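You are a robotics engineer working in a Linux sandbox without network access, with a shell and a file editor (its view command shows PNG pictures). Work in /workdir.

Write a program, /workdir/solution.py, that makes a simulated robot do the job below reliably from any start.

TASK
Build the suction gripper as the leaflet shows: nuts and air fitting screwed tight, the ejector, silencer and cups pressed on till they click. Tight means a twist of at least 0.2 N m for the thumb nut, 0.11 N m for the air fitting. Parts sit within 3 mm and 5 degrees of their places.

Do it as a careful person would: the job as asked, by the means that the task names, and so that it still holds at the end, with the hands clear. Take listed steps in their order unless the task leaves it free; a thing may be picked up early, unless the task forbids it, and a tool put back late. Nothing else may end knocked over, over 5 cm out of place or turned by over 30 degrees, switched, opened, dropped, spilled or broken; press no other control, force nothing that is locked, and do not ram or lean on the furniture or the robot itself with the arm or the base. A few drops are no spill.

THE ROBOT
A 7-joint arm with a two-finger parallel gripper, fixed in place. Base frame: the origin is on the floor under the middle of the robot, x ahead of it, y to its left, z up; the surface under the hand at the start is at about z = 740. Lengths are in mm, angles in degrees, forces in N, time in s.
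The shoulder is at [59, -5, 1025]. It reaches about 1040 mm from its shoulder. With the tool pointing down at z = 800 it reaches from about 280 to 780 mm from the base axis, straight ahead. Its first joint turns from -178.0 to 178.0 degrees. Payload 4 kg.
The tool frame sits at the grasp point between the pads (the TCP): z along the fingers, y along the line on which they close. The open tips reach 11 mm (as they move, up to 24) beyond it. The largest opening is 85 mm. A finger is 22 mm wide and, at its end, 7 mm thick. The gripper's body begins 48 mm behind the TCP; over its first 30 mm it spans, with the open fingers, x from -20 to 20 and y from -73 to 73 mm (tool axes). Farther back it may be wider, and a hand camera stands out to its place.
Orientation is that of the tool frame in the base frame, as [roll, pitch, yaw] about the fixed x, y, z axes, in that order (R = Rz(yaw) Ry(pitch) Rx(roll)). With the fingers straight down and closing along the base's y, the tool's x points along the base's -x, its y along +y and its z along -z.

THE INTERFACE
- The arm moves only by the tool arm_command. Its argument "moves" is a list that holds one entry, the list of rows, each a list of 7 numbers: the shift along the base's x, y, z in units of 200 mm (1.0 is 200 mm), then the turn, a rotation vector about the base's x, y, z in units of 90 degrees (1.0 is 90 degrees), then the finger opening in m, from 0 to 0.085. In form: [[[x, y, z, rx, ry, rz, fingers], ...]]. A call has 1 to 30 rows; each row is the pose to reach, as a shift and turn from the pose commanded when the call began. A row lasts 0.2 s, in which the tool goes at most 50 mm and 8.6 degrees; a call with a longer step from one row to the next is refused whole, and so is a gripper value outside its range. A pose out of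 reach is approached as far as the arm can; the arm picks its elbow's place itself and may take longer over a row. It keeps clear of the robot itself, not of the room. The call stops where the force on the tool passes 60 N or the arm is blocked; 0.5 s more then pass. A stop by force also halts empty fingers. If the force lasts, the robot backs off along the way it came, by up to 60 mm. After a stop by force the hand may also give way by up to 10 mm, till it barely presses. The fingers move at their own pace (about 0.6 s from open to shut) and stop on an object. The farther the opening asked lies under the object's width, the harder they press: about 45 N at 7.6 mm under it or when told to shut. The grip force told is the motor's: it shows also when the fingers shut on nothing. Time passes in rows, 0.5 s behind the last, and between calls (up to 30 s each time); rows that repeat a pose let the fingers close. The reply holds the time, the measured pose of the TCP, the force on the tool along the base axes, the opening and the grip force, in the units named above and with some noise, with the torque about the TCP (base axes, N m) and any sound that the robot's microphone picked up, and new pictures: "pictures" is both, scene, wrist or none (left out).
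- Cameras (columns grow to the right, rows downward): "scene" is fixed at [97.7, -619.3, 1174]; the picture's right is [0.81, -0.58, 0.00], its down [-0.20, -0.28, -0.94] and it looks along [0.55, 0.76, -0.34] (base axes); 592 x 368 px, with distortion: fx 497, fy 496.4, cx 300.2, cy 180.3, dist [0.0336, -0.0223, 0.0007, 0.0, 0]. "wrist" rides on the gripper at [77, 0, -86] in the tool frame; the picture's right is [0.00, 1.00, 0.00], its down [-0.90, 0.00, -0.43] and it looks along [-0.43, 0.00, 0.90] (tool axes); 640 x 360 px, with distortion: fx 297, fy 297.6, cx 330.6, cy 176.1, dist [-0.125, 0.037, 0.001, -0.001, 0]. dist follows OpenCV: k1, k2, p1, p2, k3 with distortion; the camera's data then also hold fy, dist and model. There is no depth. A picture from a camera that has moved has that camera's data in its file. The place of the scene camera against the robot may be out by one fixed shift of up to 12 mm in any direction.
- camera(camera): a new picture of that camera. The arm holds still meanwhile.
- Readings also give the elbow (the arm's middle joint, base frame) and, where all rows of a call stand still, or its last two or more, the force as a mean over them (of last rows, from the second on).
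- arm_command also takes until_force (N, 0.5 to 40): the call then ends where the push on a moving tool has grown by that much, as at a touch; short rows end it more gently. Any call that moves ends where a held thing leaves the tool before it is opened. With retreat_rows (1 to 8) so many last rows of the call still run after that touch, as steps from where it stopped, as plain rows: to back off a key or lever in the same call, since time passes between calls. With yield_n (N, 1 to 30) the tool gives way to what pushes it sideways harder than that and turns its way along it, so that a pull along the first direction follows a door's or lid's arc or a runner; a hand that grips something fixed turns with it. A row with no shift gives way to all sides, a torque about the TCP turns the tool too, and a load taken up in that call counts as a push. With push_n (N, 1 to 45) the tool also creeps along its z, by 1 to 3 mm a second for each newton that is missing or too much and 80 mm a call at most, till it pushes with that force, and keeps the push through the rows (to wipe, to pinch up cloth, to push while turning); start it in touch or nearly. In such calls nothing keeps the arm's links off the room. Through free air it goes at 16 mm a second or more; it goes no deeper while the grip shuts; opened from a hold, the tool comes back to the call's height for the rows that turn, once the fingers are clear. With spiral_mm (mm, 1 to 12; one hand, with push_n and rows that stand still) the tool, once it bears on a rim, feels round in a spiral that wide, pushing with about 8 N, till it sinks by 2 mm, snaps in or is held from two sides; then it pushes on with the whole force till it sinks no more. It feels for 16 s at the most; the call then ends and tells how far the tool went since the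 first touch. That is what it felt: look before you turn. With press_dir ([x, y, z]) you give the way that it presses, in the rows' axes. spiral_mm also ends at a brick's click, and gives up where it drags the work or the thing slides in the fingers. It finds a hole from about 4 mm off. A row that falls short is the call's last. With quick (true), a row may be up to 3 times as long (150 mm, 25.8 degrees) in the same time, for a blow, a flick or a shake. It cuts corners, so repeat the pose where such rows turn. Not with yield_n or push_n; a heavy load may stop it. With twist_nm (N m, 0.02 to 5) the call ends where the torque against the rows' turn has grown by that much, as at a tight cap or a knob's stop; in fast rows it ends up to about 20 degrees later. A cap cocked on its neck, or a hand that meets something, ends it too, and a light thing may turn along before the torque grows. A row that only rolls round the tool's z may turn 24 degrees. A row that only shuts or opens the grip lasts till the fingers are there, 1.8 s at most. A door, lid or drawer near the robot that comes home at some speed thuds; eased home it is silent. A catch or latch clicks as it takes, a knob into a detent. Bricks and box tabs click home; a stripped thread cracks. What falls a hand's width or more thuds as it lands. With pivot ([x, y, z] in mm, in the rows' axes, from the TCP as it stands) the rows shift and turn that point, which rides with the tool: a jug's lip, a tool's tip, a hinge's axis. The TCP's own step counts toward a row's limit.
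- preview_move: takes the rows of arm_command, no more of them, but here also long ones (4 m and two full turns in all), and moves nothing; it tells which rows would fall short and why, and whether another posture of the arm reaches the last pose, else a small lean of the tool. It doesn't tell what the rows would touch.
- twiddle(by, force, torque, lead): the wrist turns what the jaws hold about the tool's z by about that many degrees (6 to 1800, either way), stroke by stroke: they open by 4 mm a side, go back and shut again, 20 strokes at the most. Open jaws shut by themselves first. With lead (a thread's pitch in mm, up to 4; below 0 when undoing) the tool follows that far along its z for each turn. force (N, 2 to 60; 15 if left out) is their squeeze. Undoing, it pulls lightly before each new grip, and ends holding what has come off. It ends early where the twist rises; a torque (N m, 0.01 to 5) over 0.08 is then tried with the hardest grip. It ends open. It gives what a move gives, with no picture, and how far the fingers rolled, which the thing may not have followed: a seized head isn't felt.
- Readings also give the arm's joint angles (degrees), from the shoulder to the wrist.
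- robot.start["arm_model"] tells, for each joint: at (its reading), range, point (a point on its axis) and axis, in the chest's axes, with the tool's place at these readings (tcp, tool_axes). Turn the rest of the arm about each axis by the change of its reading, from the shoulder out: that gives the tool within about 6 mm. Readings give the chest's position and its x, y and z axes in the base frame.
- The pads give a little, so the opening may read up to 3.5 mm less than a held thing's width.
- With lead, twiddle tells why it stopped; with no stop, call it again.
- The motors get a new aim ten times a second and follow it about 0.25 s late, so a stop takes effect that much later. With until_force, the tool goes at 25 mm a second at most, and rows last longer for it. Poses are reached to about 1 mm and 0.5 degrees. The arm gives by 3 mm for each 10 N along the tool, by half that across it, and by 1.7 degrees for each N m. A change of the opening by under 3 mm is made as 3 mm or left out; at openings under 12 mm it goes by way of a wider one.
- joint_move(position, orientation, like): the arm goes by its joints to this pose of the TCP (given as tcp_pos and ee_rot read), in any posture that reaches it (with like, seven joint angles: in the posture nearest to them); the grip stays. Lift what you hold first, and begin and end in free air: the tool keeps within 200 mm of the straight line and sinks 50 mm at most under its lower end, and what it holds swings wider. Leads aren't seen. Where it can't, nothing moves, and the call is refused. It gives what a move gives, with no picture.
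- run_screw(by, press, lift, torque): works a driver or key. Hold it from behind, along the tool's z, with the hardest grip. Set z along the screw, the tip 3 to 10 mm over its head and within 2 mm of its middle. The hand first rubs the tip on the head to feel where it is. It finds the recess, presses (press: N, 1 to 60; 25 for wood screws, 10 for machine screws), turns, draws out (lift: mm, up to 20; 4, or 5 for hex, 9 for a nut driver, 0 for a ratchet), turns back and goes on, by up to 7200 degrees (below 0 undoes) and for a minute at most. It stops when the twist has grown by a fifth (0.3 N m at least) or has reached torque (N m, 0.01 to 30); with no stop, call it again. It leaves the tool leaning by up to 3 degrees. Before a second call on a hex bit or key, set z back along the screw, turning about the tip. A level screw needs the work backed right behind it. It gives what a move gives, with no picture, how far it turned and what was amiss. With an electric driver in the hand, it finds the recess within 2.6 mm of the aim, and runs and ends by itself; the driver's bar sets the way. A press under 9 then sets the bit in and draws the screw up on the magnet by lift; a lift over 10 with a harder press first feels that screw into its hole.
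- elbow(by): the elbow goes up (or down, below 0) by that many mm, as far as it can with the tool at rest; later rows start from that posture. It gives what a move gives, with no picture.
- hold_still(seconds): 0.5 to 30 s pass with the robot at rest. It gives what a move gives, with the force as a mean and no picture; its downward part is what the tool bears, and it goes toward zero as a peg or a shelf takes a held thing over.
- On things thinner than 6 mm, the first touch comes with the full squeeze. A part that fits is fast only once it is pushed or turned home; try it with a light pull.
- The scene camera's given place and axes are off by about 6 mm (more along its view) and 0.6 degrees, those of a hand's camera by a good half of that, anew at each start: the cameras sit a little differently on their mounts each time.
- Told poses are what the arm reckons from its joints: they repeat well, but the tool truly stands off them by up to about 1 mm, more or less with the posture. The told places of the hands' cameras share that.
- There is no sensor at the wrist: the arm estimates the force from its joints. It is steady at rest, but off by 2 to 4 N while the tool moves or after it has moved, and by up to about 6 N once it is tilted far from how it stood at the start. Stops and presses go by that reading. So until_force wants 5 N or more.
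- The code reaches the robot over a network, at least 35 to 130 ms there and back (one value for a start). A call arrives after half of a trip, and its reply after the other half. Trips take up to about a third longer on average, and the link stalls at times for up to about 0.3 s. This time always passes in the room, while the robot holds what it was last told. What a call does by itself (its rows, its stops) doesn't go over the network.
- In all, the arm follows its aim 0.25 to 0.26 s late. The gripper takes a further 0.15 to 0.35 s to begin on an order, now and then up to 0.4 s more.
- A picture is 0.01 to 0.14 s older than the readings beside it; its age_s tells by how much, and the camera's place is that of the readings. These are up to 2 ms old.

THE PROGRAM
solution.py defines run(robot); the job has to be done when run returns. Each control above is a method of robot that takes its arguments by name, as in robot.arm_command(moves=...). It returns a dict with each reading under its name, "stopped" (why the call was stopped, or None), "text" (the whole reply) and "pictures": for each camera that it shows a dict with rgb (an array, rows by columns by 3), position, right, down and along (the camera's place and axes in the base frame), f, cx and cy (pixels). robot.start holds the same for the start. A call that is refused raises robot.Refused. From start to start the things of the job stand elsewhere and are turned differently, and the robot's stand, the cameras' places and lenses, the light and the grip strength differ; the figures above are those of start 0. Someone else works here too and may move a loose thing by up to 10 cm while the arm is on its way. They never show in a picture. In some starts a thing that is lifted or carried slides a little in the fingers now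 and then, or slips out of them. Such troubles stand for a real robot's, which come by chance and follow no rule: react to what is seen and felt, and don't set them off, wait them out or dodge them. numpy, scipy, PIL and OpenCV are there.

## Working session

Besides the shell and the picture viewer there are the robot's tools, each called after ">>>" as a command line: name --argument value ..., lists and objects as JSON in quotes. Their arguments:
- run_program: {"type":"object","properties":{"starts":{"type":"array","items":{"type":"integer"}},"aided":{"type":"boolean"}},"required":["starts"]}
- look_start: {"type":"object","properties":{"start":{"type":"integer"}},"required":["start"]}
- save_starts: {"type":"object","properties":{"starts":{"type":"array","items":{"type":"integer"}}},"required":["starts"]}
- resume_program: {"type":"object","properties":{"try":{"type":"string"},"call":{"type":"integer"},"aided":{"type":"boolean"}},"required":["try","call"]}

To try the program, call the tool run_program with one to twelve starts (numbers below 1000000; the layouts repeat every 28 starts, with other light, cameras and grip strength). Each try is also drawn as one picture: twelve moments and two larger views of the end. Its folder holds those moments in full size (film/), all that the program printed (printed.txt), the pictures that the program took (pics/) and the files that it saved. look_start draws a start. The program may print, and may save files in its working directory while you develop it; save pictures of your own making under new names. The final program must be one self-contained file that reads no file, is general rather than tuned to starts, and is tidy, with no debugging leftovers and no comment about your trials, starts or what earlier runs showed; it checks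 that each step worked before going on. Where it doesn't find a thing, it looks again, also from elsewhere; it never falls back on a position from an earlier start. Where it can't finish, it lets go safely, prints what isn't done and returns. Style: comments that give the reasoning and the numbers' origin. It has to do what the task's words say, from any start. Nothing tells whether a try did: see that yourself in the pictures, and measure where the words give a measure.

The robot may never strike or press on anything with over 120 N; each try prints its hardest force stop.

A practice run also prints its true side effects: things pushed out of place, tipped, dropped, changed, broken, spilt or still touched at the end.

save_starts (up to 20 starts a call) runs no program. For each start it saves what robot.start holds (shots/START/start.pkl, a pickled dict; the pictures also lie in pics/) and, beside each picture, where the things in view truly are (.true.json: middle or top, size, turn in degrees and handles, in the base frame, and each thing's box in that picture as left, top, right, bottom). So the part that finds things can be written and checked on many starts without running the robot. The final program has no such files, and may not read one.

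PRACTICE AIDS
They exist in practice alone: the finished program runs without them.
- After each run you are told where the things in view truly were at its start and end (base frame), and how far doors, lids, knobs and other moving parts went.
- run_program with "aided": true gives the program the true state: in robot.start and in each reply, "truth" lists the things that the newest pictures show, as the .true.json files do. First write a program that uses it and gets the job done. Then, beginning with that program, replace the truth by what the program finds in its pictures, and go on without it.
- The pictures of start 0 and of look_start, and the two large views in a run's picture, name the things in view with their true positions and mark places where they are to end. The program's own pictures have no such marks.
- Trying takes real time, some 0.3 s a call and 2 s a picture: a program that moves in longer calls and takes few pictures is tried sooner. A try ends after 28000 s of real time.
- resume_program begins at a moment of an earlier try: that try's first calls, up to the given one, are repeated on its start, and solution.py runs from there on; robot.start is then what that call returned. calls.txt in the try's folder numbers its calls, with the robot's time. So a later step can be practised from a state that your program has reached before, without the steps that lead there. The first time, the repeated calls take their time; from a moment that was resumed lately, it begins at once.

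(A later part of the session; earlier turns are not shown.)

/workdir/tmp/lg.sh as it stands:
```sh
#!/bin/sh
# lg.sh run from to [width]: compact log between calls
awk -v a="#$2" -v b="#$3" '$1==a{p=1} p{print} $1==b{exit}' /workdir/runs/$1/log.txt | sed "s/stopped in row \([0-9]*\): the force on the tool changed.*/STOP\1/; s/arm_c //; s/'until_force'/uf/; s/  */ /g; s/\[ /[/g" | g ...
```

```bash
cd /workdir && tmp/lg.sh 020_start46 108 170 130 | grep -v "PIC $" | awk 'NR<22 || NR>44'; echo; tmp/lg.sh 020_start26 74 92 170| grep -v "PIC $"
```

```text
 #108 t312.2 2 [658.3 -2.8 839.8] F [2.4 -0.4 -2.6] w12.9 g44.9 
 #109 t313.2 2 [658.7 -2.4 840.3] F [-1.5 -1.3 -0.9] w12.9 g45.2 
 #110 t315.1 17 {uf: 6} [659.2 -2.3 837.8] F [-0.8 -1.7 0.7] w12.9 g45.1 STOP6
 #111 t316.1 2 [659.2 -2.5 840.8] F [-0.2 -0.8 -0.6] w12.9 g44.9 
 #112 t317.1 2 [659.1 -3. 841. ] F [-0.7 1.1 -1.3] w12.9 g44.9 
 #113 t318.9 17 {uf: 6} [658.8 -3.3 837.9] F [0.8 0.8 -0.1] w12.9 g44.3 STOP6
 #114 t319.9 2 [659. -3.1 840.2] F [0.3 -1.1 0. ] w12.9 g44.4 
 #115 t320.9 2 [658.7 -2.8 840.7] F [2. -1.9 -1.3] w12.9 g44.7 
 #116 t322.8 17 {uf: 6} [658.4 -2.3 837.8] F [1.5 -1.4 1.3] w12.9 g44.6 STOP7
 #117 t323.8 2 [658.6 -2.2 840.9] F [1.3 -1.3 -1. ] w12.9 g44.9 
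 #118 t324.8 2 [659.4 -2.9 840.4] F [-2.2 -0.5 0.4] w12.9 g45.3 
 #119 t326.6 17 {uf: 6} [659.4 -3. 837.7] F [-1.4 -2.1 0.4] w12.9 g44.7 STOP6
 #120 t327.6 2 [659.5 -3.2 840.7] F [-2.1 -1. 0. ] w12.9 g45.0 
 #121 t328.6 2 [659.8 -3. 840.4] F [-3.3 -0.4 -0.6] w12.9 g45.0 
 #122 t330.2 17 {uf: 6} [659.9 -3. 838.3] F [-1.8 -1.6 1.8] w12.9 g45.0 STOP5
 #123 t331.2 2 [660. -2.3 841. ] F [-2.8 -1.9 -0.8] w12.9 g44.8 
 #124 t332.1 2 [658.7 -2.9 841.2] F [2.6 -0.4 -0.1] w12.9 g44.3 
 #125 t334.3 18 {uf: 6} [658.5 -3. 838. ] F [2.1 -2.8 0.5] w12.9 g44.7 STOP8
 #126 t335.3 2 [658.1 -2.8 840.3] F [3.2 -1.6 -1.7] w12.9 g45.0 
 #127 t336.3 2 [658.7 -2.4 841. ] F [2. -4.3 0.2] w12.9 g44.7 
 #128 t338.5 17 {uf: 6} [658.5 -2.3 838. ] F [0.8 -2.3 -0.6] w12.9 g44.7 STOP8
 #152 t369.5 17 {uf: 6} [659.5 -2.3 837.9] F [-1.7 -3.3 0.6] w12.9 g45.0 STOP6
 #153 t370.5 2 [659.4 -2.3 839.9] F [-2.1 -3.2 -1.5] w12.9 g45.2 
 !! enter Mishap('the part does not find its seat')
PRINT Mishap: the part does not find its seat
=== STEP 7 clear_up
> recover
 #154 t371.9 4 [659.4 -2.3 840.1] F [-2.1 -3.1 -1.3] w12.9 g45.0 
 #155 t373.7 6 [660.5 -0.7 866.5] F [-1.7 -0.4 0.3] w12.9 g44.8 
 > put_down 20
 < plan_put_down <G0 [606.2 265.3 797.7] lean0 yaw-60 w12/36 c1.5 d0.0>
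 #156 t378.0 15 [606.5 266.7 827.8] F [-0.4 -1.7 0. ] w12.9 g45.0 
 #157 t381.7 25 {uf: 6} [606.8 266. 810.7] F [-1.2 -2.3 1.3] w12.9 g44.4 STOP16
 #158 t382.9 1 [606.8 266. 810.7] F [-1.3 -2.4 1.4] w35.7 g0.0 
 #159 t384.1 3 [606.1 266.2 840.7] F [0. -0.1 1.5] w35.7 g0.1 
 < put_down [606.9 266.1 791.5]
< recover [606.9 266.1 791.5]
> audit
 slab [95. 63.1] 3 [654.4 29.3 787.5] yaw-90.06 tilt0.0 share0.93
 found 5s <silencer [760.3 17.6 765.4] ax[-4 -11 -99] s0.26> | gone silencer
 [cup 0.00] [cup nan] [cup 0.00] [cup 0.00] [cup nan] [cup 0.00] [cup 0.00] [cup 0.00] [cup 0.00] [cup 0.00] [cup 0.00] [cup 0.00]
 found 6s <thumb nut [506.4 290.8 756.5] ax[0 0 100] s0.29> <thumb nut [561.5 352.3 746.5] ax[0 0 100] s0.27> <stem [606.9 266.1 7
=== STEP 8 fit stem (32, 4.5)
> fetch stem 0.00
 > choose stem ()
 < plan_grasp <G1 [613.6 254.5 785.5] lean50 yaw120 w12/25 c15.9 d0.0>
 < plan_grasp <G1 [738. 284.7 788. ] lean20 yaw-15 w12/25 c12.2 d0.0>
 < plan_grasp <G1 [607.6 254.6 791.5] lean30 yaw94 w12/25 c14.9 d0.0>
 < choose <stem [747.5 282.2 778.5] ax[0 0 100] s0.50>
 found 4s <stem [747.5 282. 778.5] ax[0 0 100] s0.56> | gone stem
 < plan_grasp <G1 [738. 284.6 788. ] lean20 yaw-15 w12/25 c12.2 d0.0>
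 > in_the_way <stem [747.5 282. 778.5] ax[0 0 100] s0.56> <G1 [738. 284.6 788. ] lean20 yaw-15 w12/25 c12.2 d0.0>
 #169 t422.1 10 [737.4 284.9 808.3] F [0.3 -0.7 1.6] w24.8 g0.0 
 #170 t423.7 5 {uf: 9} [737.6 284.7 794.2] F [0.8 -0.3 2.5] w24.8 g0.0 

 [filt 0.64]=== STEP 5 fit stem (-32, 4.5)
> fetch stem 0.00
 > choose stem ()
 < plan_grasp <G0 [693. -37.4 797.6] lean0 yaw-0 w12/25 c0.0 d0.0>
 < plan_grasp <G0 [696.2 63.5 797.6] lean0 yaw-15 w12/25 c0.0 d0.0>
 < plan_grasp <G0 [638.1 259.1 797.5] lean0 yaw-75 w12/25 c0.0 d0.0>
 < plan_grasp <G0 [719.2 114.1 797.5] lean0 yaw-90 w12/25 c0.0 d0.0>
 < choose <stem [693. -37.4 778.3] ax[0 0 100] s0.55>
 found 2s <stem [692.8 -37.3 778.3] ax[0 0 100] s0.57> | gone stem
 < plan_grasp <G0 [692.8 -37.3 797.6] lean0 yaw-0 w12/25 c0.0 d0.0>
 > in_the_way <stem [692.8 -37.3 778.3] ax[0 0 100] s0.57> <G0 [692.8 -37.3 797.6] lean0 yaw-0 w12/25 c0.0 d0.0>
 #78 t245.5 8 [697.4 -42.7 827.3] F [2.6 -4. 11.8] w26.5 g2.6 
 #79 t246.8 8 {uf: 9} [698.9 -44.4 825.6] F [1.8 1.6 0.9] w25.2 g0.1 STOP4
 !! take Mishap('the hand met something')
 > recover
 #80 t248.2 4 [698.8 -43.9 826. ] F [1.9 0.9 0.9] w25.2 g0.1 
 #81 t249.4 3 [698.9 -42.9 855.7] F [1.1 1.5 1.3] w25.2 g0.1 
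 < recover [698.8 -43.9 759.3]
 found 4s | gone stem
 found 6s <air fitting [649.3 -91.4 766.1] ax[-10 10 -99] s0.28> <stem [776.7 34. 748.3] ax[-34 -93 -15] s0.23> <stem [767.1 -66.9 748.8] ax[-38 -92 -13] s0.22> | gone ai
 > choose stem (<G0 [692.8 -37.3 797.6] lean0 yaw-0 w12/25 c0.0 d0.0>)
 < plan_grasp <G0 [638.1 259.1 797.5] lean0 yaw-75 w12/25 c0.0 d0.0>
 < plan_grasp <G0 [719.2 114.1 797.5] lean0 yaw-90 w12/25 c0.0 d0.0>
 < plan_grasp <G1 [771. 35.6 770.6] lean41 yaw-107 w12/25 c37.2 d0.0>
 < plan_grasp <G1 [761.7 -64.6 771.1] lean40 yaw-109 w12/25 c36.5 d0.0>
 < choose <stem [638.1 259.1 778.2] ax[0 0 100] s0.47>
 found 2s <stem [637.7 259.1 778.2] ax[0 0 100] s0.48> | gone stem
 < plan_grasp <G0 [637.7 259.1 797.5] lean0 yaw-75 w12/25 c0.0 d0.0>
 > in_the_way <stem [637.7 259.1 778.2] ax[0 0 100] s0.48> <G0 [637.7 259.1 797.5] lean0 yaw-75 w12/25 c0.0 d0.0>
 #91 t287.4 18 [638.2 259.4 817.3] F [1.3 1.8 0.4] w25.5 g0.0 
 #92 t289.0 5 {uf: 9} [637.8 259. 803.1] F [2.5 0. 0. ] w25.5 g0.0 
```

```bash
cd /workdir && ls && wc -l src/*.py solution.py
```

```text
__pycache__
build.sh
dev.sh
exp
pics
runs
shots
solution.py
src
start0
tmp
   111 src/10_geometry.py
   192 src/20_hand.py
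   126 src/30_view.py
   165 src/40_slab.py
   260 src/50_part.py
   188 src/60_bench.py
   211 src/65_plan.py
   171 src/70_eyes.py
   163 src/80_fetch.py
   315 src/90_build.py
  1902 solution.py
  3804 total
```

```bash
cd /workdir && cat src/10_geometry.py src/20_hand.py
```

```text
from collections import defaultdict
from contextlib import suppress
from functools import cache

import cv2
import numpy as np
from scipy.spatial.transform import Rotation, Slerp

UP = np.array([0.0, 0.0, 1.0])


class Unfinished(Exception):
    """A step that could not be done."""


class Mishap(Exception):
    """Something that calls for a new look and a new try."""


# ---------------------------------------------------------------- geometry

def unit(v):
    v = np.asarray(v, float)
    return v / np.maximum(np.linalg.norm(v, axis=-1, keepdims=True), 1e-12)


def norm(v):
    return np.linalg.norm(v, axis=-1)


def wrap(degrees):
    return (degrees + 180.0) % 360.0 - 180.0


def angle(a, b):
    return np.degrees(np.arccos(np.clip(np.sum(unit(a) * unit(b), -1), -1, 1)))


def turn(rotvec):
    """Rotation matrix of a rotation vector in degrees."""
    return Rotation.from_rotvec(rotvec, degrees=True).as_matrix()


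def turn_vector(matrix):
    return Rotation.from_matrix(matrix).as_rotvec(degrees=True)


def yawed(degrees):
    return turn(np.multiply.outer(degrees, UP))


def heading(degrees):
    a = np.radians(degrees)
    return np.stack([np.cos(a), np.sin(a), 0 * a], -1)


def bearing(v):
    return np.degrees(np.arctan2(v[..., 1], v[..., 0]))


def shortest_turn(a, b):
    """Rotation vector that takes direction a to direction b."""
    return unit(np.cross(a, b)) * angle(a, b)[..., None]


def basis(axis):
    """Two unit vectors across an axis."""
    helper = np.where(np.abs(axis[..., 2:3]) < 0.7, UP, [1.0, 0.0, 0.0])
    first = unit(np.cross(helper, axis))
    return first, np.cross(axis, first)


def hand_down(yaw, lean=0.0):
    """Fingers down with the camera towards `yaw`; a lean swings the fingers that way."""
    return yawed(yaw) @ turn([0.0, -lean, 0.0]) @ np.diag([1.0, -1.0, -1.0])


def lean_and_yaw(rot):
    """Splits a tool orientation into a lean (rotation vector) of an upright hand and its yaw."""
    lean = shortest_turn(-UP, rot[:, 2])
    return lean, bearing(turn(-lean) @ rot[:, 0])


class Frame:
    """A rigid pose: origin and axes in the base frame."""

    def __init__(self, origin, axes):
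        self.origin, self.axes = np.array(origin, float), np.array(axes, float)

    def to_base(self, points):
        return np.asarray(points, float) @ self.axes.T + self.origin

    def to_local(self, points):
        return (np.asarray(points, float) - self.origin) @ self.axes

    def nudged(self, step):
        """Shifted by step[:3] (mm) and turned by step[3:] (degrees), in base axes."""
        return Frame(self.origin + step[:3], turn(step[3:]) @ self.axes)

    def both_ways(self):
        return [self, Frame(self.origin, self.axes @ yawed(180))]

    def to_local_frame(self, frame):
        return Frame(self.to_local(frame.origin), self.axes.T @ frame.axes)

    def to_base_frame(self, frame):
        return Frame(self.to_base(frame.origin), self.axes @ frame.axes)

    @property
    def yaw(self):
        return bearing(self.axes[:, 0])


# ---------------------------------------------------------------- the hand and the arm

def tip_reach(opening):
    """How far the finger tips stand beyond the TCP: 11 mm open, 24 mm shut. Each pad swings
    on a 57.5 mm link whose pivot is 5.7 mm off the middle."""
    return np.sqrt(57.5 ** 2 - (opening / 2 - 5.7) ** 2) - 33.2


def hand_boxes(opening):
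    """The hand as boxes (x0, x1, y0, y1, z0, z1) in the tool frame, measured in side views."""
    h, t = opening / 2, tip_reach(opening)
    knuckle = max(h + 33, 66)
    finger = [(-11, 11, h, h + 7.5, t - 38, t),                      # pad
              (-10, 10, h + 7, h + 13, t - 38, t - 12),              # its backing
              (-14, 14, h + 2, h + 21, t - 46, t - 37),              # finger joint
              (-15, 15, h + 2, h + 31, t - 58, t - 43),
              (-20, 20, h + 2, (h + 33 + knuckle) / 2, t - 76, t - 56),
              (-20, 20, 10, knuckle + 2, -100, t - 74)]              # links
    mirrored = [(x0, x1, -y1, -y0, z0, z1) for x0, x1, y0, y1, z0, z1 in finger]
    return np.array(finger + mirrored + [
        (-20, 20, -38, 38, -100, -48),                               # palm
        (-39, 39, -39, 39, -250, -94),                               # motor
        (-50, 50, -50, 50, -360, -250),                              # wrist
        (-60, -36, -20, 20, -125, -76),                              # box opposite the camera
        (38, 102, -24, 24, -128, -88), (78, 100, -24, 24, -90, -80),  # camera and its bracket
        (36, 82, -45, 45, -178, -136)], float)                       # the arm's vision module


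def box_corners(box):
    return np.array([(x, y, z) for x in box[:2] for y in box[2:4] for z in box[4:]])


def hand_points(opening, spacing=1.0):
    """Points on the faces of the hand's boxes, closest at the finger tips."""
    points = []
    for box in hand_boxes(opening):
        gap = spacing * np.interp(tip_reach(opening) - box[5], [0, 100, 250], [4, 11, 25])
        lines = [np.linspace(a, b, int((b - a) / gap) + 2) for a, b in box.reshape(3, 2)]
        block = np.stack(np.meshgrid(*lines), -1).reshape(-1, 3)
        on_face = (block == box[::2]).any(1) | (block == box[1::2]).any(1)
        points.append(block[on_face & ((block[:, 2] > -180) | (box[5] < -180))])
    return np.vstack(points)


class Arm:
    """The robot's calls, in absolute poses."""

    def __init__(self, robot):
        self.robot, self.clicks = robot, 0
        self.read(robot.start)
        self.aim = self.tool
        self.opening = min(85.0, self.width)
        model = robot.start["arm_model"]
        joints = np.array(model["point"]) + robot.start["chest position"]
        self.shoulder = np.array([joints[0, 0], joints[0, 1], joints[1, 2]])
        self.upper_arm = norm(joints[3] - joints[1])
        self.forearm = norm(joints[5] - joints[3])
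        self.hand = norm(self.pos - joints[5])

    def read(self, reply):
        self.reply = reply
        self.pos = np.array(reply["tcp_pos"], float)
        self.rot = Rotation.from_euler("xyz", reply["ee_rot"], degrees=True).as_matrix()
        self.width = reply["grip_width"]
        self.force = np.array(reply.get("mean force", reply["wrist_force"]), float)
        self.clicks += any(sound in str(reply.get("heard")) for sound in ("snap", "click"))
        self.joints = np.array(reply["joint angles"], float)
        self.fell_short = any(key.startswith("out of reach") for key in reply)
        self.stopped = reply["stopped"] or ("a pose is out of reach" if self.fell_short else None)

    def call(self, control, **arguments):
        try:
            self.read(getattr(self.robot, control)(**arguments))
        except self.robot.Refused as refusal:
            raise Mishap(f"the robot refused a call: {refusal}") from refusal
        self.aim = self.tool

    def unwind(self, pos, rot):
        """Goes by the joints to a pose in the posture that all the planning counts on: the arm in
        one upright plane with the elbow on top."""
        self.call("joint_move", position=pos.tolist(),
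                  orientation=Rotation.from_matrix(rot).as_euler("xyz", degrees=True).tolist(),
                  like=[float(bearing(pos - self.shoulder)), 20, 0, 90, 0, 60, 0])

    def posture(self, pos, rot):
        """With the elbow up: the arm's stretch (1 is straight), the wrist's bend and the last
        joint's angle. Takes arrays of poses."""
        reach = pos - self.hand * rot[..., 2] - self.shoulder
        stretch = norm(reach) / (self.upper_arm + self.forearm)
        along = unit(reach)
        span = np.minimum(stretch, 0.999)[..., None] * (self.upper_arm + self.forearm)
        run = (self.upper_arm ** 2 - self.forearm ** 2 + span ** 2) / (2 * span)
        rise = np.sqrt(np.maximum(self.upper_arm ** 2 - run ** 2, 0))
        forearm = unit((span - run) * along - rise * unit(UP - along[..., 2:] * along))
        hinge = np.cross(forearm, rot[..., 2])
        side = np.where(np.sum(hinge * np.cross(UP, along), -1) < 0, -1.0, 1.0)
        hinge = hinge * side[..., None]
        roll = np.arctan2(np.sum(hinge * rot[..., 0], -1), -np.sum(hinge * rot[..., 1], -1))
        return stretch, side * angle(forearm, rot[..., 2]), np.degrees(roll)

    def reaches(self, pos, rot):
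        """Whether poses lie well inside the ranges of the elbow and the two last joints."""
        stretch, bend, roll = self.posture(pos, rot)
        return (stretch < 0.988) & (stretch > 0.345) & (bend > 12) & (bend < 112) & (np.abs(roll) < 158)

    def follow(self, poses, rest=1, picture=False, **options):
        """Runs through the poses, one row each, and rests for some rows on the last one.
        Returns False where the robot stopped on the way."""
        poses = poses + [poses[-1]] * rest
        while poses:
            aim, rows = self.aim, []
            while poses and len(rows) < 30 and norm(turn_vector(poses[0][1] @ aim.axes.T)) < 165:
                last = Frame(*poses.pop(0))
                rows.append([*(last.origin - aim.origin) / 200, *turn_vector(last.axes @ aim.axes.T) / 90,
                             self.opening / 1000])
            self.call("arm_command", moves=[np.array(rows).tolist()],
                      pictures="wrist" if picture and not poses else "none", **options)
            if self.stopped:
                if "on the row's line" in self.stopped:
                    way = unit(last.origin - aim.origin)
                    self.keep_aim(Frame(aim.origin + way * (way @ (self.pos - aim.origin)), last.axes))
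                return False
            self.keep_aim(last)
        return True

    def keep_aim(self, aim):
        """Rows count from the commanded pose, round which the tool scatters by 0.4 mm. Answering
        that scatter in full would double it, so only a quarter of each miss is taken over."""
        miss = np.concatenate([self.pos - aim.origin, turn_vector(self.rot @ aim.axes.T)])
        if norm(miss) < 2.5:
            self.aim = aim.nudged(miss / 4)

    def line(self, pos, rot=None, step=45.0, **options):
        """A straight move in rows of at most `step` mm and 8 degrees."""
        aim = self.aim
        shift = np.asarray(pos, float) - aim.origin
        twist = np.zeros(3) if rot is None else turn_vector(rot @ aim.axes.T)
        count = max(1, int(np.ceil(max(norm(shift) / step, norm(twist) / 8))))
        return self.follow([(aim.origin + shift * k / count, turn(twist * k / count) @ aim.axes)
                            for k in range(1, count + 1)], **options)

    def shift(self, by, **options):
        return self.line(self.aim.origin + by, **options)

    def route(self, end_pos, end_rot):
        """The level stretch of a way to a pose. It swings round the shoulder, so that the wrist
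        never comes nearer than at the ends, and the hand turns the way that keeps the last joint
        inside its range."""
        ends = []
        for pos, rot in ((self.pos, self.rot), (end_pos, end_rot)):
            side = bearing(pos - self.shoulder)
            lean, yaw = lean_and_yaw(yawed(-side) @ rot)
            ends.append(np.array([side, norm((pos - self.shoulder)[:2]), pos[2], *lean, yaw]))
        roll = self.joints[6]
        roll += wrap(self.posture(self.pos, self.rot)[2] - roll)
        wanted = self.posture(end_pos, end_rot)[2] - roll
        ends[1][6] = ends[0][6] + wanted + wrap(ends[1][6] - ends[0][6] - wanted)
        side, radius, height, *lean, yaw = np.linspace(*ends, 25).T
        pos = self.shoulder * [1, 1, 0] + radius[:, None] * heading(side) + height[:, None] * UP
        return pos, yawed(side) @ turn(np.column_stack(lean)) @ hand_down(yaw)

    def within_reach(self, pos, rot):
        """Poses drawn towards the shoulder or away from it as far as the elbow needs."""
        reach = pos - self.hand * rot[..., 2] - self.shoulder
        nearest, farthest = np.sqrt(np.maximum(
            (np.array([[0.345], [0.988]]) * (self.upper_arm + self.forearm)) ** 2 - reach[:, 2] ** 2, 0))
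        level = reach * [1, 1, 0]
        return pos + unit(level) * (np.clip(norm(level), nearest, farthest) - norm(level))[:, None]

    def along(self, lines, **options):
        """Runs along lines of poses in rows that are as long as allowed (50 mm, 8.6 degrees).
        Where one line meets the next it rests for a row, so as not to cut the corner."""
        poses = [(self.aim.origin, self.aim.axes)]
        for pos, rot in lines:
            pos, rot = np.vstack([poses[-1][0], pos]), Rotation.from_matrix([poses[-1][1], *rot])
            rows = np.maximum(norm(np.diff(pos, axis=0)) / 42, np.degrees((rot[1:] * rot[:-1].inv()).magnitude()) / 8)
            time = np.concatenate([[0], np.cumsum(rows + 1e-6)])
            if time[-1] > 0.01:
                ticks = np.linspace(0, time[-1], int(time[-1]) + 2)
                places = np.column_stack([np.interp(ticks, time, p) for p in pos.T])
                poses += zip(places, Slerp(time, rot)(ticks).as_matrix())
        return self.follow(poses[2:] or poses, **options)

    def set_fingers(self, opening, **options):
        self.opening = opening
        return self.shift(0, rest=0, **options)

    @property
    def tool(self):
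        return Frame(self.pos, self.rot)
```

```bash
cd /workdir && cat src/30_view.py src/40_slab.py
```

```text
# ---------------------------------------------------------------- pictures

class Camera:
    """The hand camera: its lens, its mount (a Frame in tool axes, which the calibration corrects)
    and the colour that it gives to the grey board."""

    def __init__(self, picture, tool):
        self.focal = np.array([picture["f"], picture.get("fy", picture["f"])], np.float32)
        self.middle = np.array([picture["cx"], picture["cy"]], np.float32)
        self.dist = [float(k) for k in picture.get("dist", np.zeros(5))]
        axes = Rotation.from_matrix(np.column_stack([picture["right"], picture["down"], picture["along"]]))
        self.mount = self.told_mount = tool.to_local_frame(Frame(picture["position"], axes.as_matrix()))
        self.neutral = np.ones(3, np.float32)

    def pixels(self, local):
        depth = np.maximum(local[..., 2], 1.0)
        x, y = local[..., 0] / depth, local[..., 1] / depth
        k1, k2, p1, p2, k3 = self.dist
        r2 = np.minimum(x * x + y * y, 3.0)     # the polynomial is only good inside the picture
        gain = 1 + r2 * (k1 + r2 * (k2 + r2 * k3))
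        return np.stack([x * gain + 2 * p1 * x * y + p2 * (r2 + 2 * x * x),
                         y * gain + 2 * p2 * x * y + p1 * (r2 + 2 * y * y)], -1) * self.focal + self.middle

    def rays(self, pixels):
        matrix = np.array([[self.focal[0], 0, self.middle[0]], [0, self.focal[1], self.middle[1]], [0, 0, 1]])
        flat = cv2.undistortPoints(np.asarray(pixels, float).reshape(-1, 1, 2), matrix, np.array(self.dist))[:, 0]
        return unit(np.column_stack([flat, np.ones(len(flat))]))


class View:
    """A picture of the hand camera. Its pose is the tool's pose times the mount: the told place
    of the camera is up to 10 mm out."""

    def __init__(self, camera, rgb, tool, opening):
        self.camera, self.rgb, self.tool, self.opening = camera, np.ascontiguousarray(rgb), tool, opening
        self.grey = self.rgb.astype(np.float32).mean(-1)
        self.refresh()

    def refresh(self):
        """Takes up a new calibration."""
        self.eye = self.tool.to_base_frame(self.camera.mount)
        self.known_maps = {}
        self.free = np.ones(self.grey.shape, np.uint8)
        fingers = [self.tool.to_base(box_corners(box)) for box in hand_boxes(self.opening)[:12]]
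        self.free = cv2.erode(self.without(fingers), np.ones((7, 7), np.uint8))

    def project(self, points):
        return self.camera.pixels(self.eye.to_local(points))

    def without(self, covers):
        """The mask of the pixels that neither the fingers nor these convex bodies cover."""
        mask = self.free.copy()
        for corners in covers:
            cv2.fillConvexPoly(mask, cv2.convexHull(np.round(self.project(corners)).astype(np.int32)), 0)
        return mask

    def sees(self, points):
        """Whether points lie in the picture and off the fingers."""
        return sample(self.free, self.project(points), cv2.INTER_NEAREST) > 0

    def at(self, image, points):
        """An image's values where points show; NaN for those out of sight."""
        return np.where(self.sees(points), sample(image, self.project(points)), np.nan)

    def colour(self, name):
        """How surely each pixel has a colour, from 0 to 1. With the grey board as neutral, warmth
        is log(red / blue) and green is the log of green over the other two. The cups have a warmth
        of -1.2; the bench a green of 0.17, the ejector 0.55. The warm things differ in green over
        warmth: brass 0.3, bronze 0.16, orange cloth 0, the fitting's red ring -0.28."""
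        smooth = cv2.GaussianBlur(self.rgb.astype(np.float32), (0, 0), 0.6)
        r, g, b = cv2.split(np.log((smooth + 8) / self.camera.neutral))
        warmth, green = r - b, g - (r + b) / 2
        if name == "blue":
            return ramp(-warmth, 0.15, 0.95)
        if name == "green":
            return ramp(green, 0.2, 0.45) * ramp(warmth, 0.3, 0.1)
        if name == "bench":
            return ramp(green, 0.04, 0.13) * ramp(green, 0.42, 0.32) * ramp(np.abs(warmth), 0.45, 0.3)
        if name == "white":
            around = cv2.medianBlur(cv2.resize(self.grey, None, fx=0.25, fy=0.25).astype(np.uint8), 31)
            bright = (self.grey + 8) / (cv2.resize(around, self.grey.shape[::-1]).astype(np.float32) + 8)
            return ramp(bright, 1.0, 1.45) * ramp(np.hypot(warmth - 0.1, 3 * green), 0.5, 0.25)
        warm = ramp(warmth, 0.2, 0.95)
        weight = warm * warm * warm
        hue = cv2.blur(green * weight, (5, 5)) / (cv2.blur(warmth * weight, (5, 5)) + 1e-3)
        return warm * {"gold": ramp(hue, 0.19, 0.25),
                       "bronze": ramp(hue, 0.05, 0.11) * ramp(hue, 0.28, 0.22),
                       "red": ramp(hue, -0.08, -0.17)}[name]

    def maps(self, name):
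        """What the contours of a part are matched with: its colour, the brightness in steps of
        30 %, the bench's colour, and the mask of the pixels in sight."""
        if name not in self.known_maps:
            shade = np.log(cv2.GaussianBlur(self.grey, (0, 0), 0.6) + 15) / 0.3
            self.known_maps = {name: cv2.merge([self.colour(name), shade, self.colour("bench"),
                                                self.free.astype(np.float32)])}
        return self.known_maps[name]


def ramp(values, zero, one):
    return np.clip((values - zero) / (one - zero), 0, 1)


def sample(image, pixels, mode=cv2.INTER_LINEAR):
    """An image's values at pixels of any shape; 0 outside."""
    flat = np.asarray(pixels, np.float32).reshape(-1, 2)
    padded = np.concatenate([flat, np.zeros((-len(flat) % 1024 + 1024, 2), np.float32)])
    values = cv2.remap(image, padded.reshape(-1, 1024, 2), None, mode)
    return values.reshape(len(padded), -1)[:len(flat)].reshape(pixels.shape[:-1] + image.shape[2:])


def mean_of_seen(values):
    """The mean along the first axis without the NaNs; 0 where there is nothing else."""
    return np.nansum(values, 0) / np.maximum(np.sum(~np.isnan(values), 0), 1)


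def level_grid(centre, half, cell, height):
    """Points of a level grid; the first index runs along x, the second along y."""
    x, y = (np.arange(-(h // cell), h // cell + 1) * cell + c for c, h in zip(centre, half))
    return np.stack([*np.meshgrid(x, y, indexing="ij"), np.full((len(x), len(y)), float(height))], -1)


def disc(radius):
    return (norm(level_grid((0, 0), (radius, radius), 1, 0)) <= radius + 0.3).astype(np.uint8)


# ---------------------------------------------------------------- the board, the manifold, the plate

# Sizes here and below were measured in close-up pictures. Places on the manifold count from the
# middle of its top face, with x along its long side and y towards the ports.
BORES = [(-32, 4.5), (32, 4.5), (-32, -47.5), (32, -47.5)]
STUDS = [(-78, -21.5), (78, -21.5)]
VAC_PORT, AIR_PORT = (-40, 41.5), (40, 41.5)
PLATE_PLACE = (0, -21.5)
PLATE_HOME = (*PLATE_PLACE, 10)      # the middle of the plate's top face when it is on


def brightness(view):
    return view.grey


def off_bench(view):
    return 100 - 60 * view.colour("bench")


class Slab:
    """A block that is known by its top face: an outline and discs (x, y, z, radius, shade).
    `contrast` says how much brighter the face is than what lies round it, a disc's shade how much
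    brighter the disc is than the face. `blocks` are the boxes that stand on the face."""

    def __init__(self, half, thickness, contrast, discs=(), blocks=(), image=brightness):
        self.half, self.contrast, self.discs, self.image = np.array(half), contrast, discs, image
        self.boxes = np.array([(-half[0], half[0], -half[1], half[1], -thickness, 0), *blocks], float)
        self.frame = None
        points, outward, sign = [], [], []
        for k in (0, 1):
            for side in (-1, 1):
                for along in np.arange(3 - half[1 - k], half[1 - k] - 2, 4.0):
                    points.append([*np.roll([side * half[k], along], k), 0])
                    outward.append(side * np.eye(3)[k])
                    sign.append(-1 if contrast > 0 else 0)   # a dark block's sides are darker still
        for x, y, z, radius, shade in discs:
            for way in heading(np.arange(0, 360, 15)):
                points.append([x, y, z] + radius * way)
                outward.append(way)
                sign.append(-np.sign(shade))
        self.points, self.outward, self.sign = np.array(points), np.array(outward), np.array(sign)

    def at(self, place, height=0.0):
        return self.frame.to_base([*place, height])

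    def bodies(self):
        return [self.frame.to_base(box_corners(box)) for box in self.boxes]

    def search(self, views, centre, half, height):
        """Coarse place and yaw: correlates the face's pattern with the views laid on its level."""
        cell = self.half.max() / 48
        grid = level_grid(centre, half, cell, height)
        plans = [np.log(view.at(self.image(view), grid) + 10) for view in views]
        plan = mean_of_seen([plan - mean_of_seen(plan.ravel()) for plan in plans]).astype(np.float32)
        patch, best = level_grid((0, 0), (64 * cell, 64 * cell), cell, 0), -np.inf
        for yaw in range(0, 360, 4):
            local = (patch @ yawed(yaw))[..., :2]
            off = (np.abs(local) - self.half).max(-1) / cell
            pattern = self.contrast * balanced((off < 0) & (off > -5), (off > 0) & (off < 5))
            for x, y, _, radius, shade in self.discs:
                off = norm(local - [x, y]) - radius
                pattern += 2 * shade / len(self.discs) * balanced(off < 0, (off > 0) & (off < 6))
            score = cv2.filter2D(plan, -1, pattern.astype(np.float32), borderType=cv2.BORDER_CONSTANT)
            if score.max() > best:
                best = score.max()
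                self.frame = Frame(grid.reshape(-1, 3)[score.argmax()], yawed(yaw))

    def locate(self, views, centre, half, heights, doubt):
        """Searches at several heights and fits both ways round. Returns the best fit's share."""
        frames = []
        for height in heights:
            self.search(views, centre, half, height)
            frames += self.frame.both_ways()
        return self.best_fit(frames, views, doubt)

    def best_fit(self, frames, views, doubt, covers=()):
        fits = []
        for self.frame in frames:
            fits.append((self.fit(views, doubt, (14, 10, 7, 5, 3, 2, 1.2), covers), self.frame))
        share, self.frame = max(fits, key=lambda fit: fit[0])
        return share

    def edges(self, view, image, visible, reach):
        """The contour points for which the view has an edge within `reach` mm: the points, the
        edges' pixels and normals, and how many points were in sight."""
        points, outward = self.frame.to_base(self.points), self.outward @ self.frame.axes.T
        pixels = view.project(points)
        tangents = unit(view.project(points + np.cross(self.frame.axes[:, 2], outward)) - pixels)
        normals = tangents[:, ::-1] * [1, -1]
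        normals *= np.sign(np.sum(normals * (view.project(points + outward) - pixels), -1))[:, None]
        span = max(2.5, reach * view.camera.focal[0] / norm(self.frame.origin - view.eye.origin))
        steps = np.arange(-span - 1, span + 1.01, 0.5)
        probes = pixels[:, None] + normals[:, None] * steps[:, None]
        shade = np.mean([sample(image, probes + k * tangents[:, None]) for k in (-1.2, 0, 1.2)], 0)
        slope = shade[:, 2:] - shade[:, :-2]
        slope = np.where(self.sign[:, None] == 0, np.abs(slope), slope * self.sign[:, None])
        rows, peak = np.arange(len(points)), np.argmax(slope * (1 - 0.5 * (steps[1:-1] / span) ** 2), 1)
        inner = np.clip(peak, 1, slope.shape[1] - 2)
        before, top, after = (slope[rows, inner + k] for k in (-1, 0, 1))
        between = np.clip(0.25 * (after - before) / np.maximum(2 * top - before - after, 1e-6), -0.5, 0.5)
        pixels = pixels + normals * (steps[inner + 1] + between)[:, None]
        seen = (sample(visible, probes, cv2.INTER_NEAREST) > 0).all(1)
        found = seen & (peak == inner) & (top > 1.5 + 0.03 * shade[rows, inner + 1])
        return self.points[found], pixels[found], normals[found], seen.sum()

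    def fit(self, views, doubt, reaches=(5, 2.5, 1.2), covers=(), mount_doubt=()):
        """Lays the contour onto the views' edges. `doubt` says how far the frame may be off (three
        shifts in mm, three turns in degrees); with `mount_doubt` the camera's mount is corrected
        as well. Returns the share of the visible contour that lies on an edge."""
        camera = views[0].camera
        first_frame, first_mount = self.frame, camera.mount
        images = [(view, self.image(view), view.without(covers)) for view in views]
        doubt = np.array([*doubt, *mount_doubt], float)
        step = np.zeros(len(doubt))

        def misses(step):
            frame = first_frame.nudged(step[:6])
            mount = first_mount.nudged(step[6:]) if mount_doubt else first_mount
            return np.concatenate([
                np.sum((camera.pixels(mount.to_local(view.tool.to_local(frame.to_base(points)))) - pixels) * normals, -1)
                for view, (points, pixels, normals, _) in zip(views, edges)])

        for reach in reaches:
            edges = [self.edges(*image, reach) for image in images]
            step = robust_solve(misses, step, doubt, tolerance=0.4 * reach)
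            self.frame = first_frame.nudged(step[:6])
            if mount_doubt:
                camera.mount = first_mount.nudged(step[6:])
                for view in views:
                    view.refresh()
        return np.sum(np.abs(misses(step)) < 1) / (20 + sum(edge[3] for edge in edges))


def balanced(plus, minus):
    """A pattern that measures the mean over one area less that over another."""
    return plus / plus.sum() - minus / minus.sum()


def robust_solve(misses, step, doubt, tolerance):
    """Gauss-Newton steps that give little weight to misses beyond the tolerance."""
    for _ in range(4):
        miss = misses(step)
        slopes = np.column_stack([(misses(step + e) - miss) / 0.01 for e in 0.01 * np.eye(len(step))])
        weighted = slopes.T / (1 + (miss / tolerance) ** 2) / 4    # neighbours' errors go together
        step = step - np.linalg.solve(weighted @ slopes + np.diag(doubt ** -2), weighted @ miss + step / doubt ** 2)
    return step


def new_board():
    """The kit board with its two racks and the plate's rails; its x points away from the robot."""
    return Slab((165, 310), 10, 1.0, image=off_bench, blocks=[
        (-136, 136, 132, 164, 0, 8), (22, 136, -228, -194, 0, 8), (-151, -81, 51, 60, 0, 8), (-151, -81, -60, -51, 0, 8)])


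def new_manifold():
    holes = [(*place, 0, 9, -1) for place in BORES] + [(*VAC_PORT, 0, 10, -1), (*AIR_PORT, 0, 7.7, -1)]
    return Slab((95, 63.1), 38, -0.5, holes + [(*place, 3.5, 10.8, 2) for place in STUDS],
                [(x - 4, x + 4, y - 4, y + 4, 0, 19) for x, y in STUDS])


def new_plate():
    holes = [(x, y - PLATE_PLACE[1], -0.8, 7.2, -1) for x, y in BORES] + [(x, 0, -0.8, 4.7, -1) for x, _ in STUDS]
    return Slab((92, 38), 6, 1.0, holes, [(-15, 15, -6, 6, 0, 18)])
```

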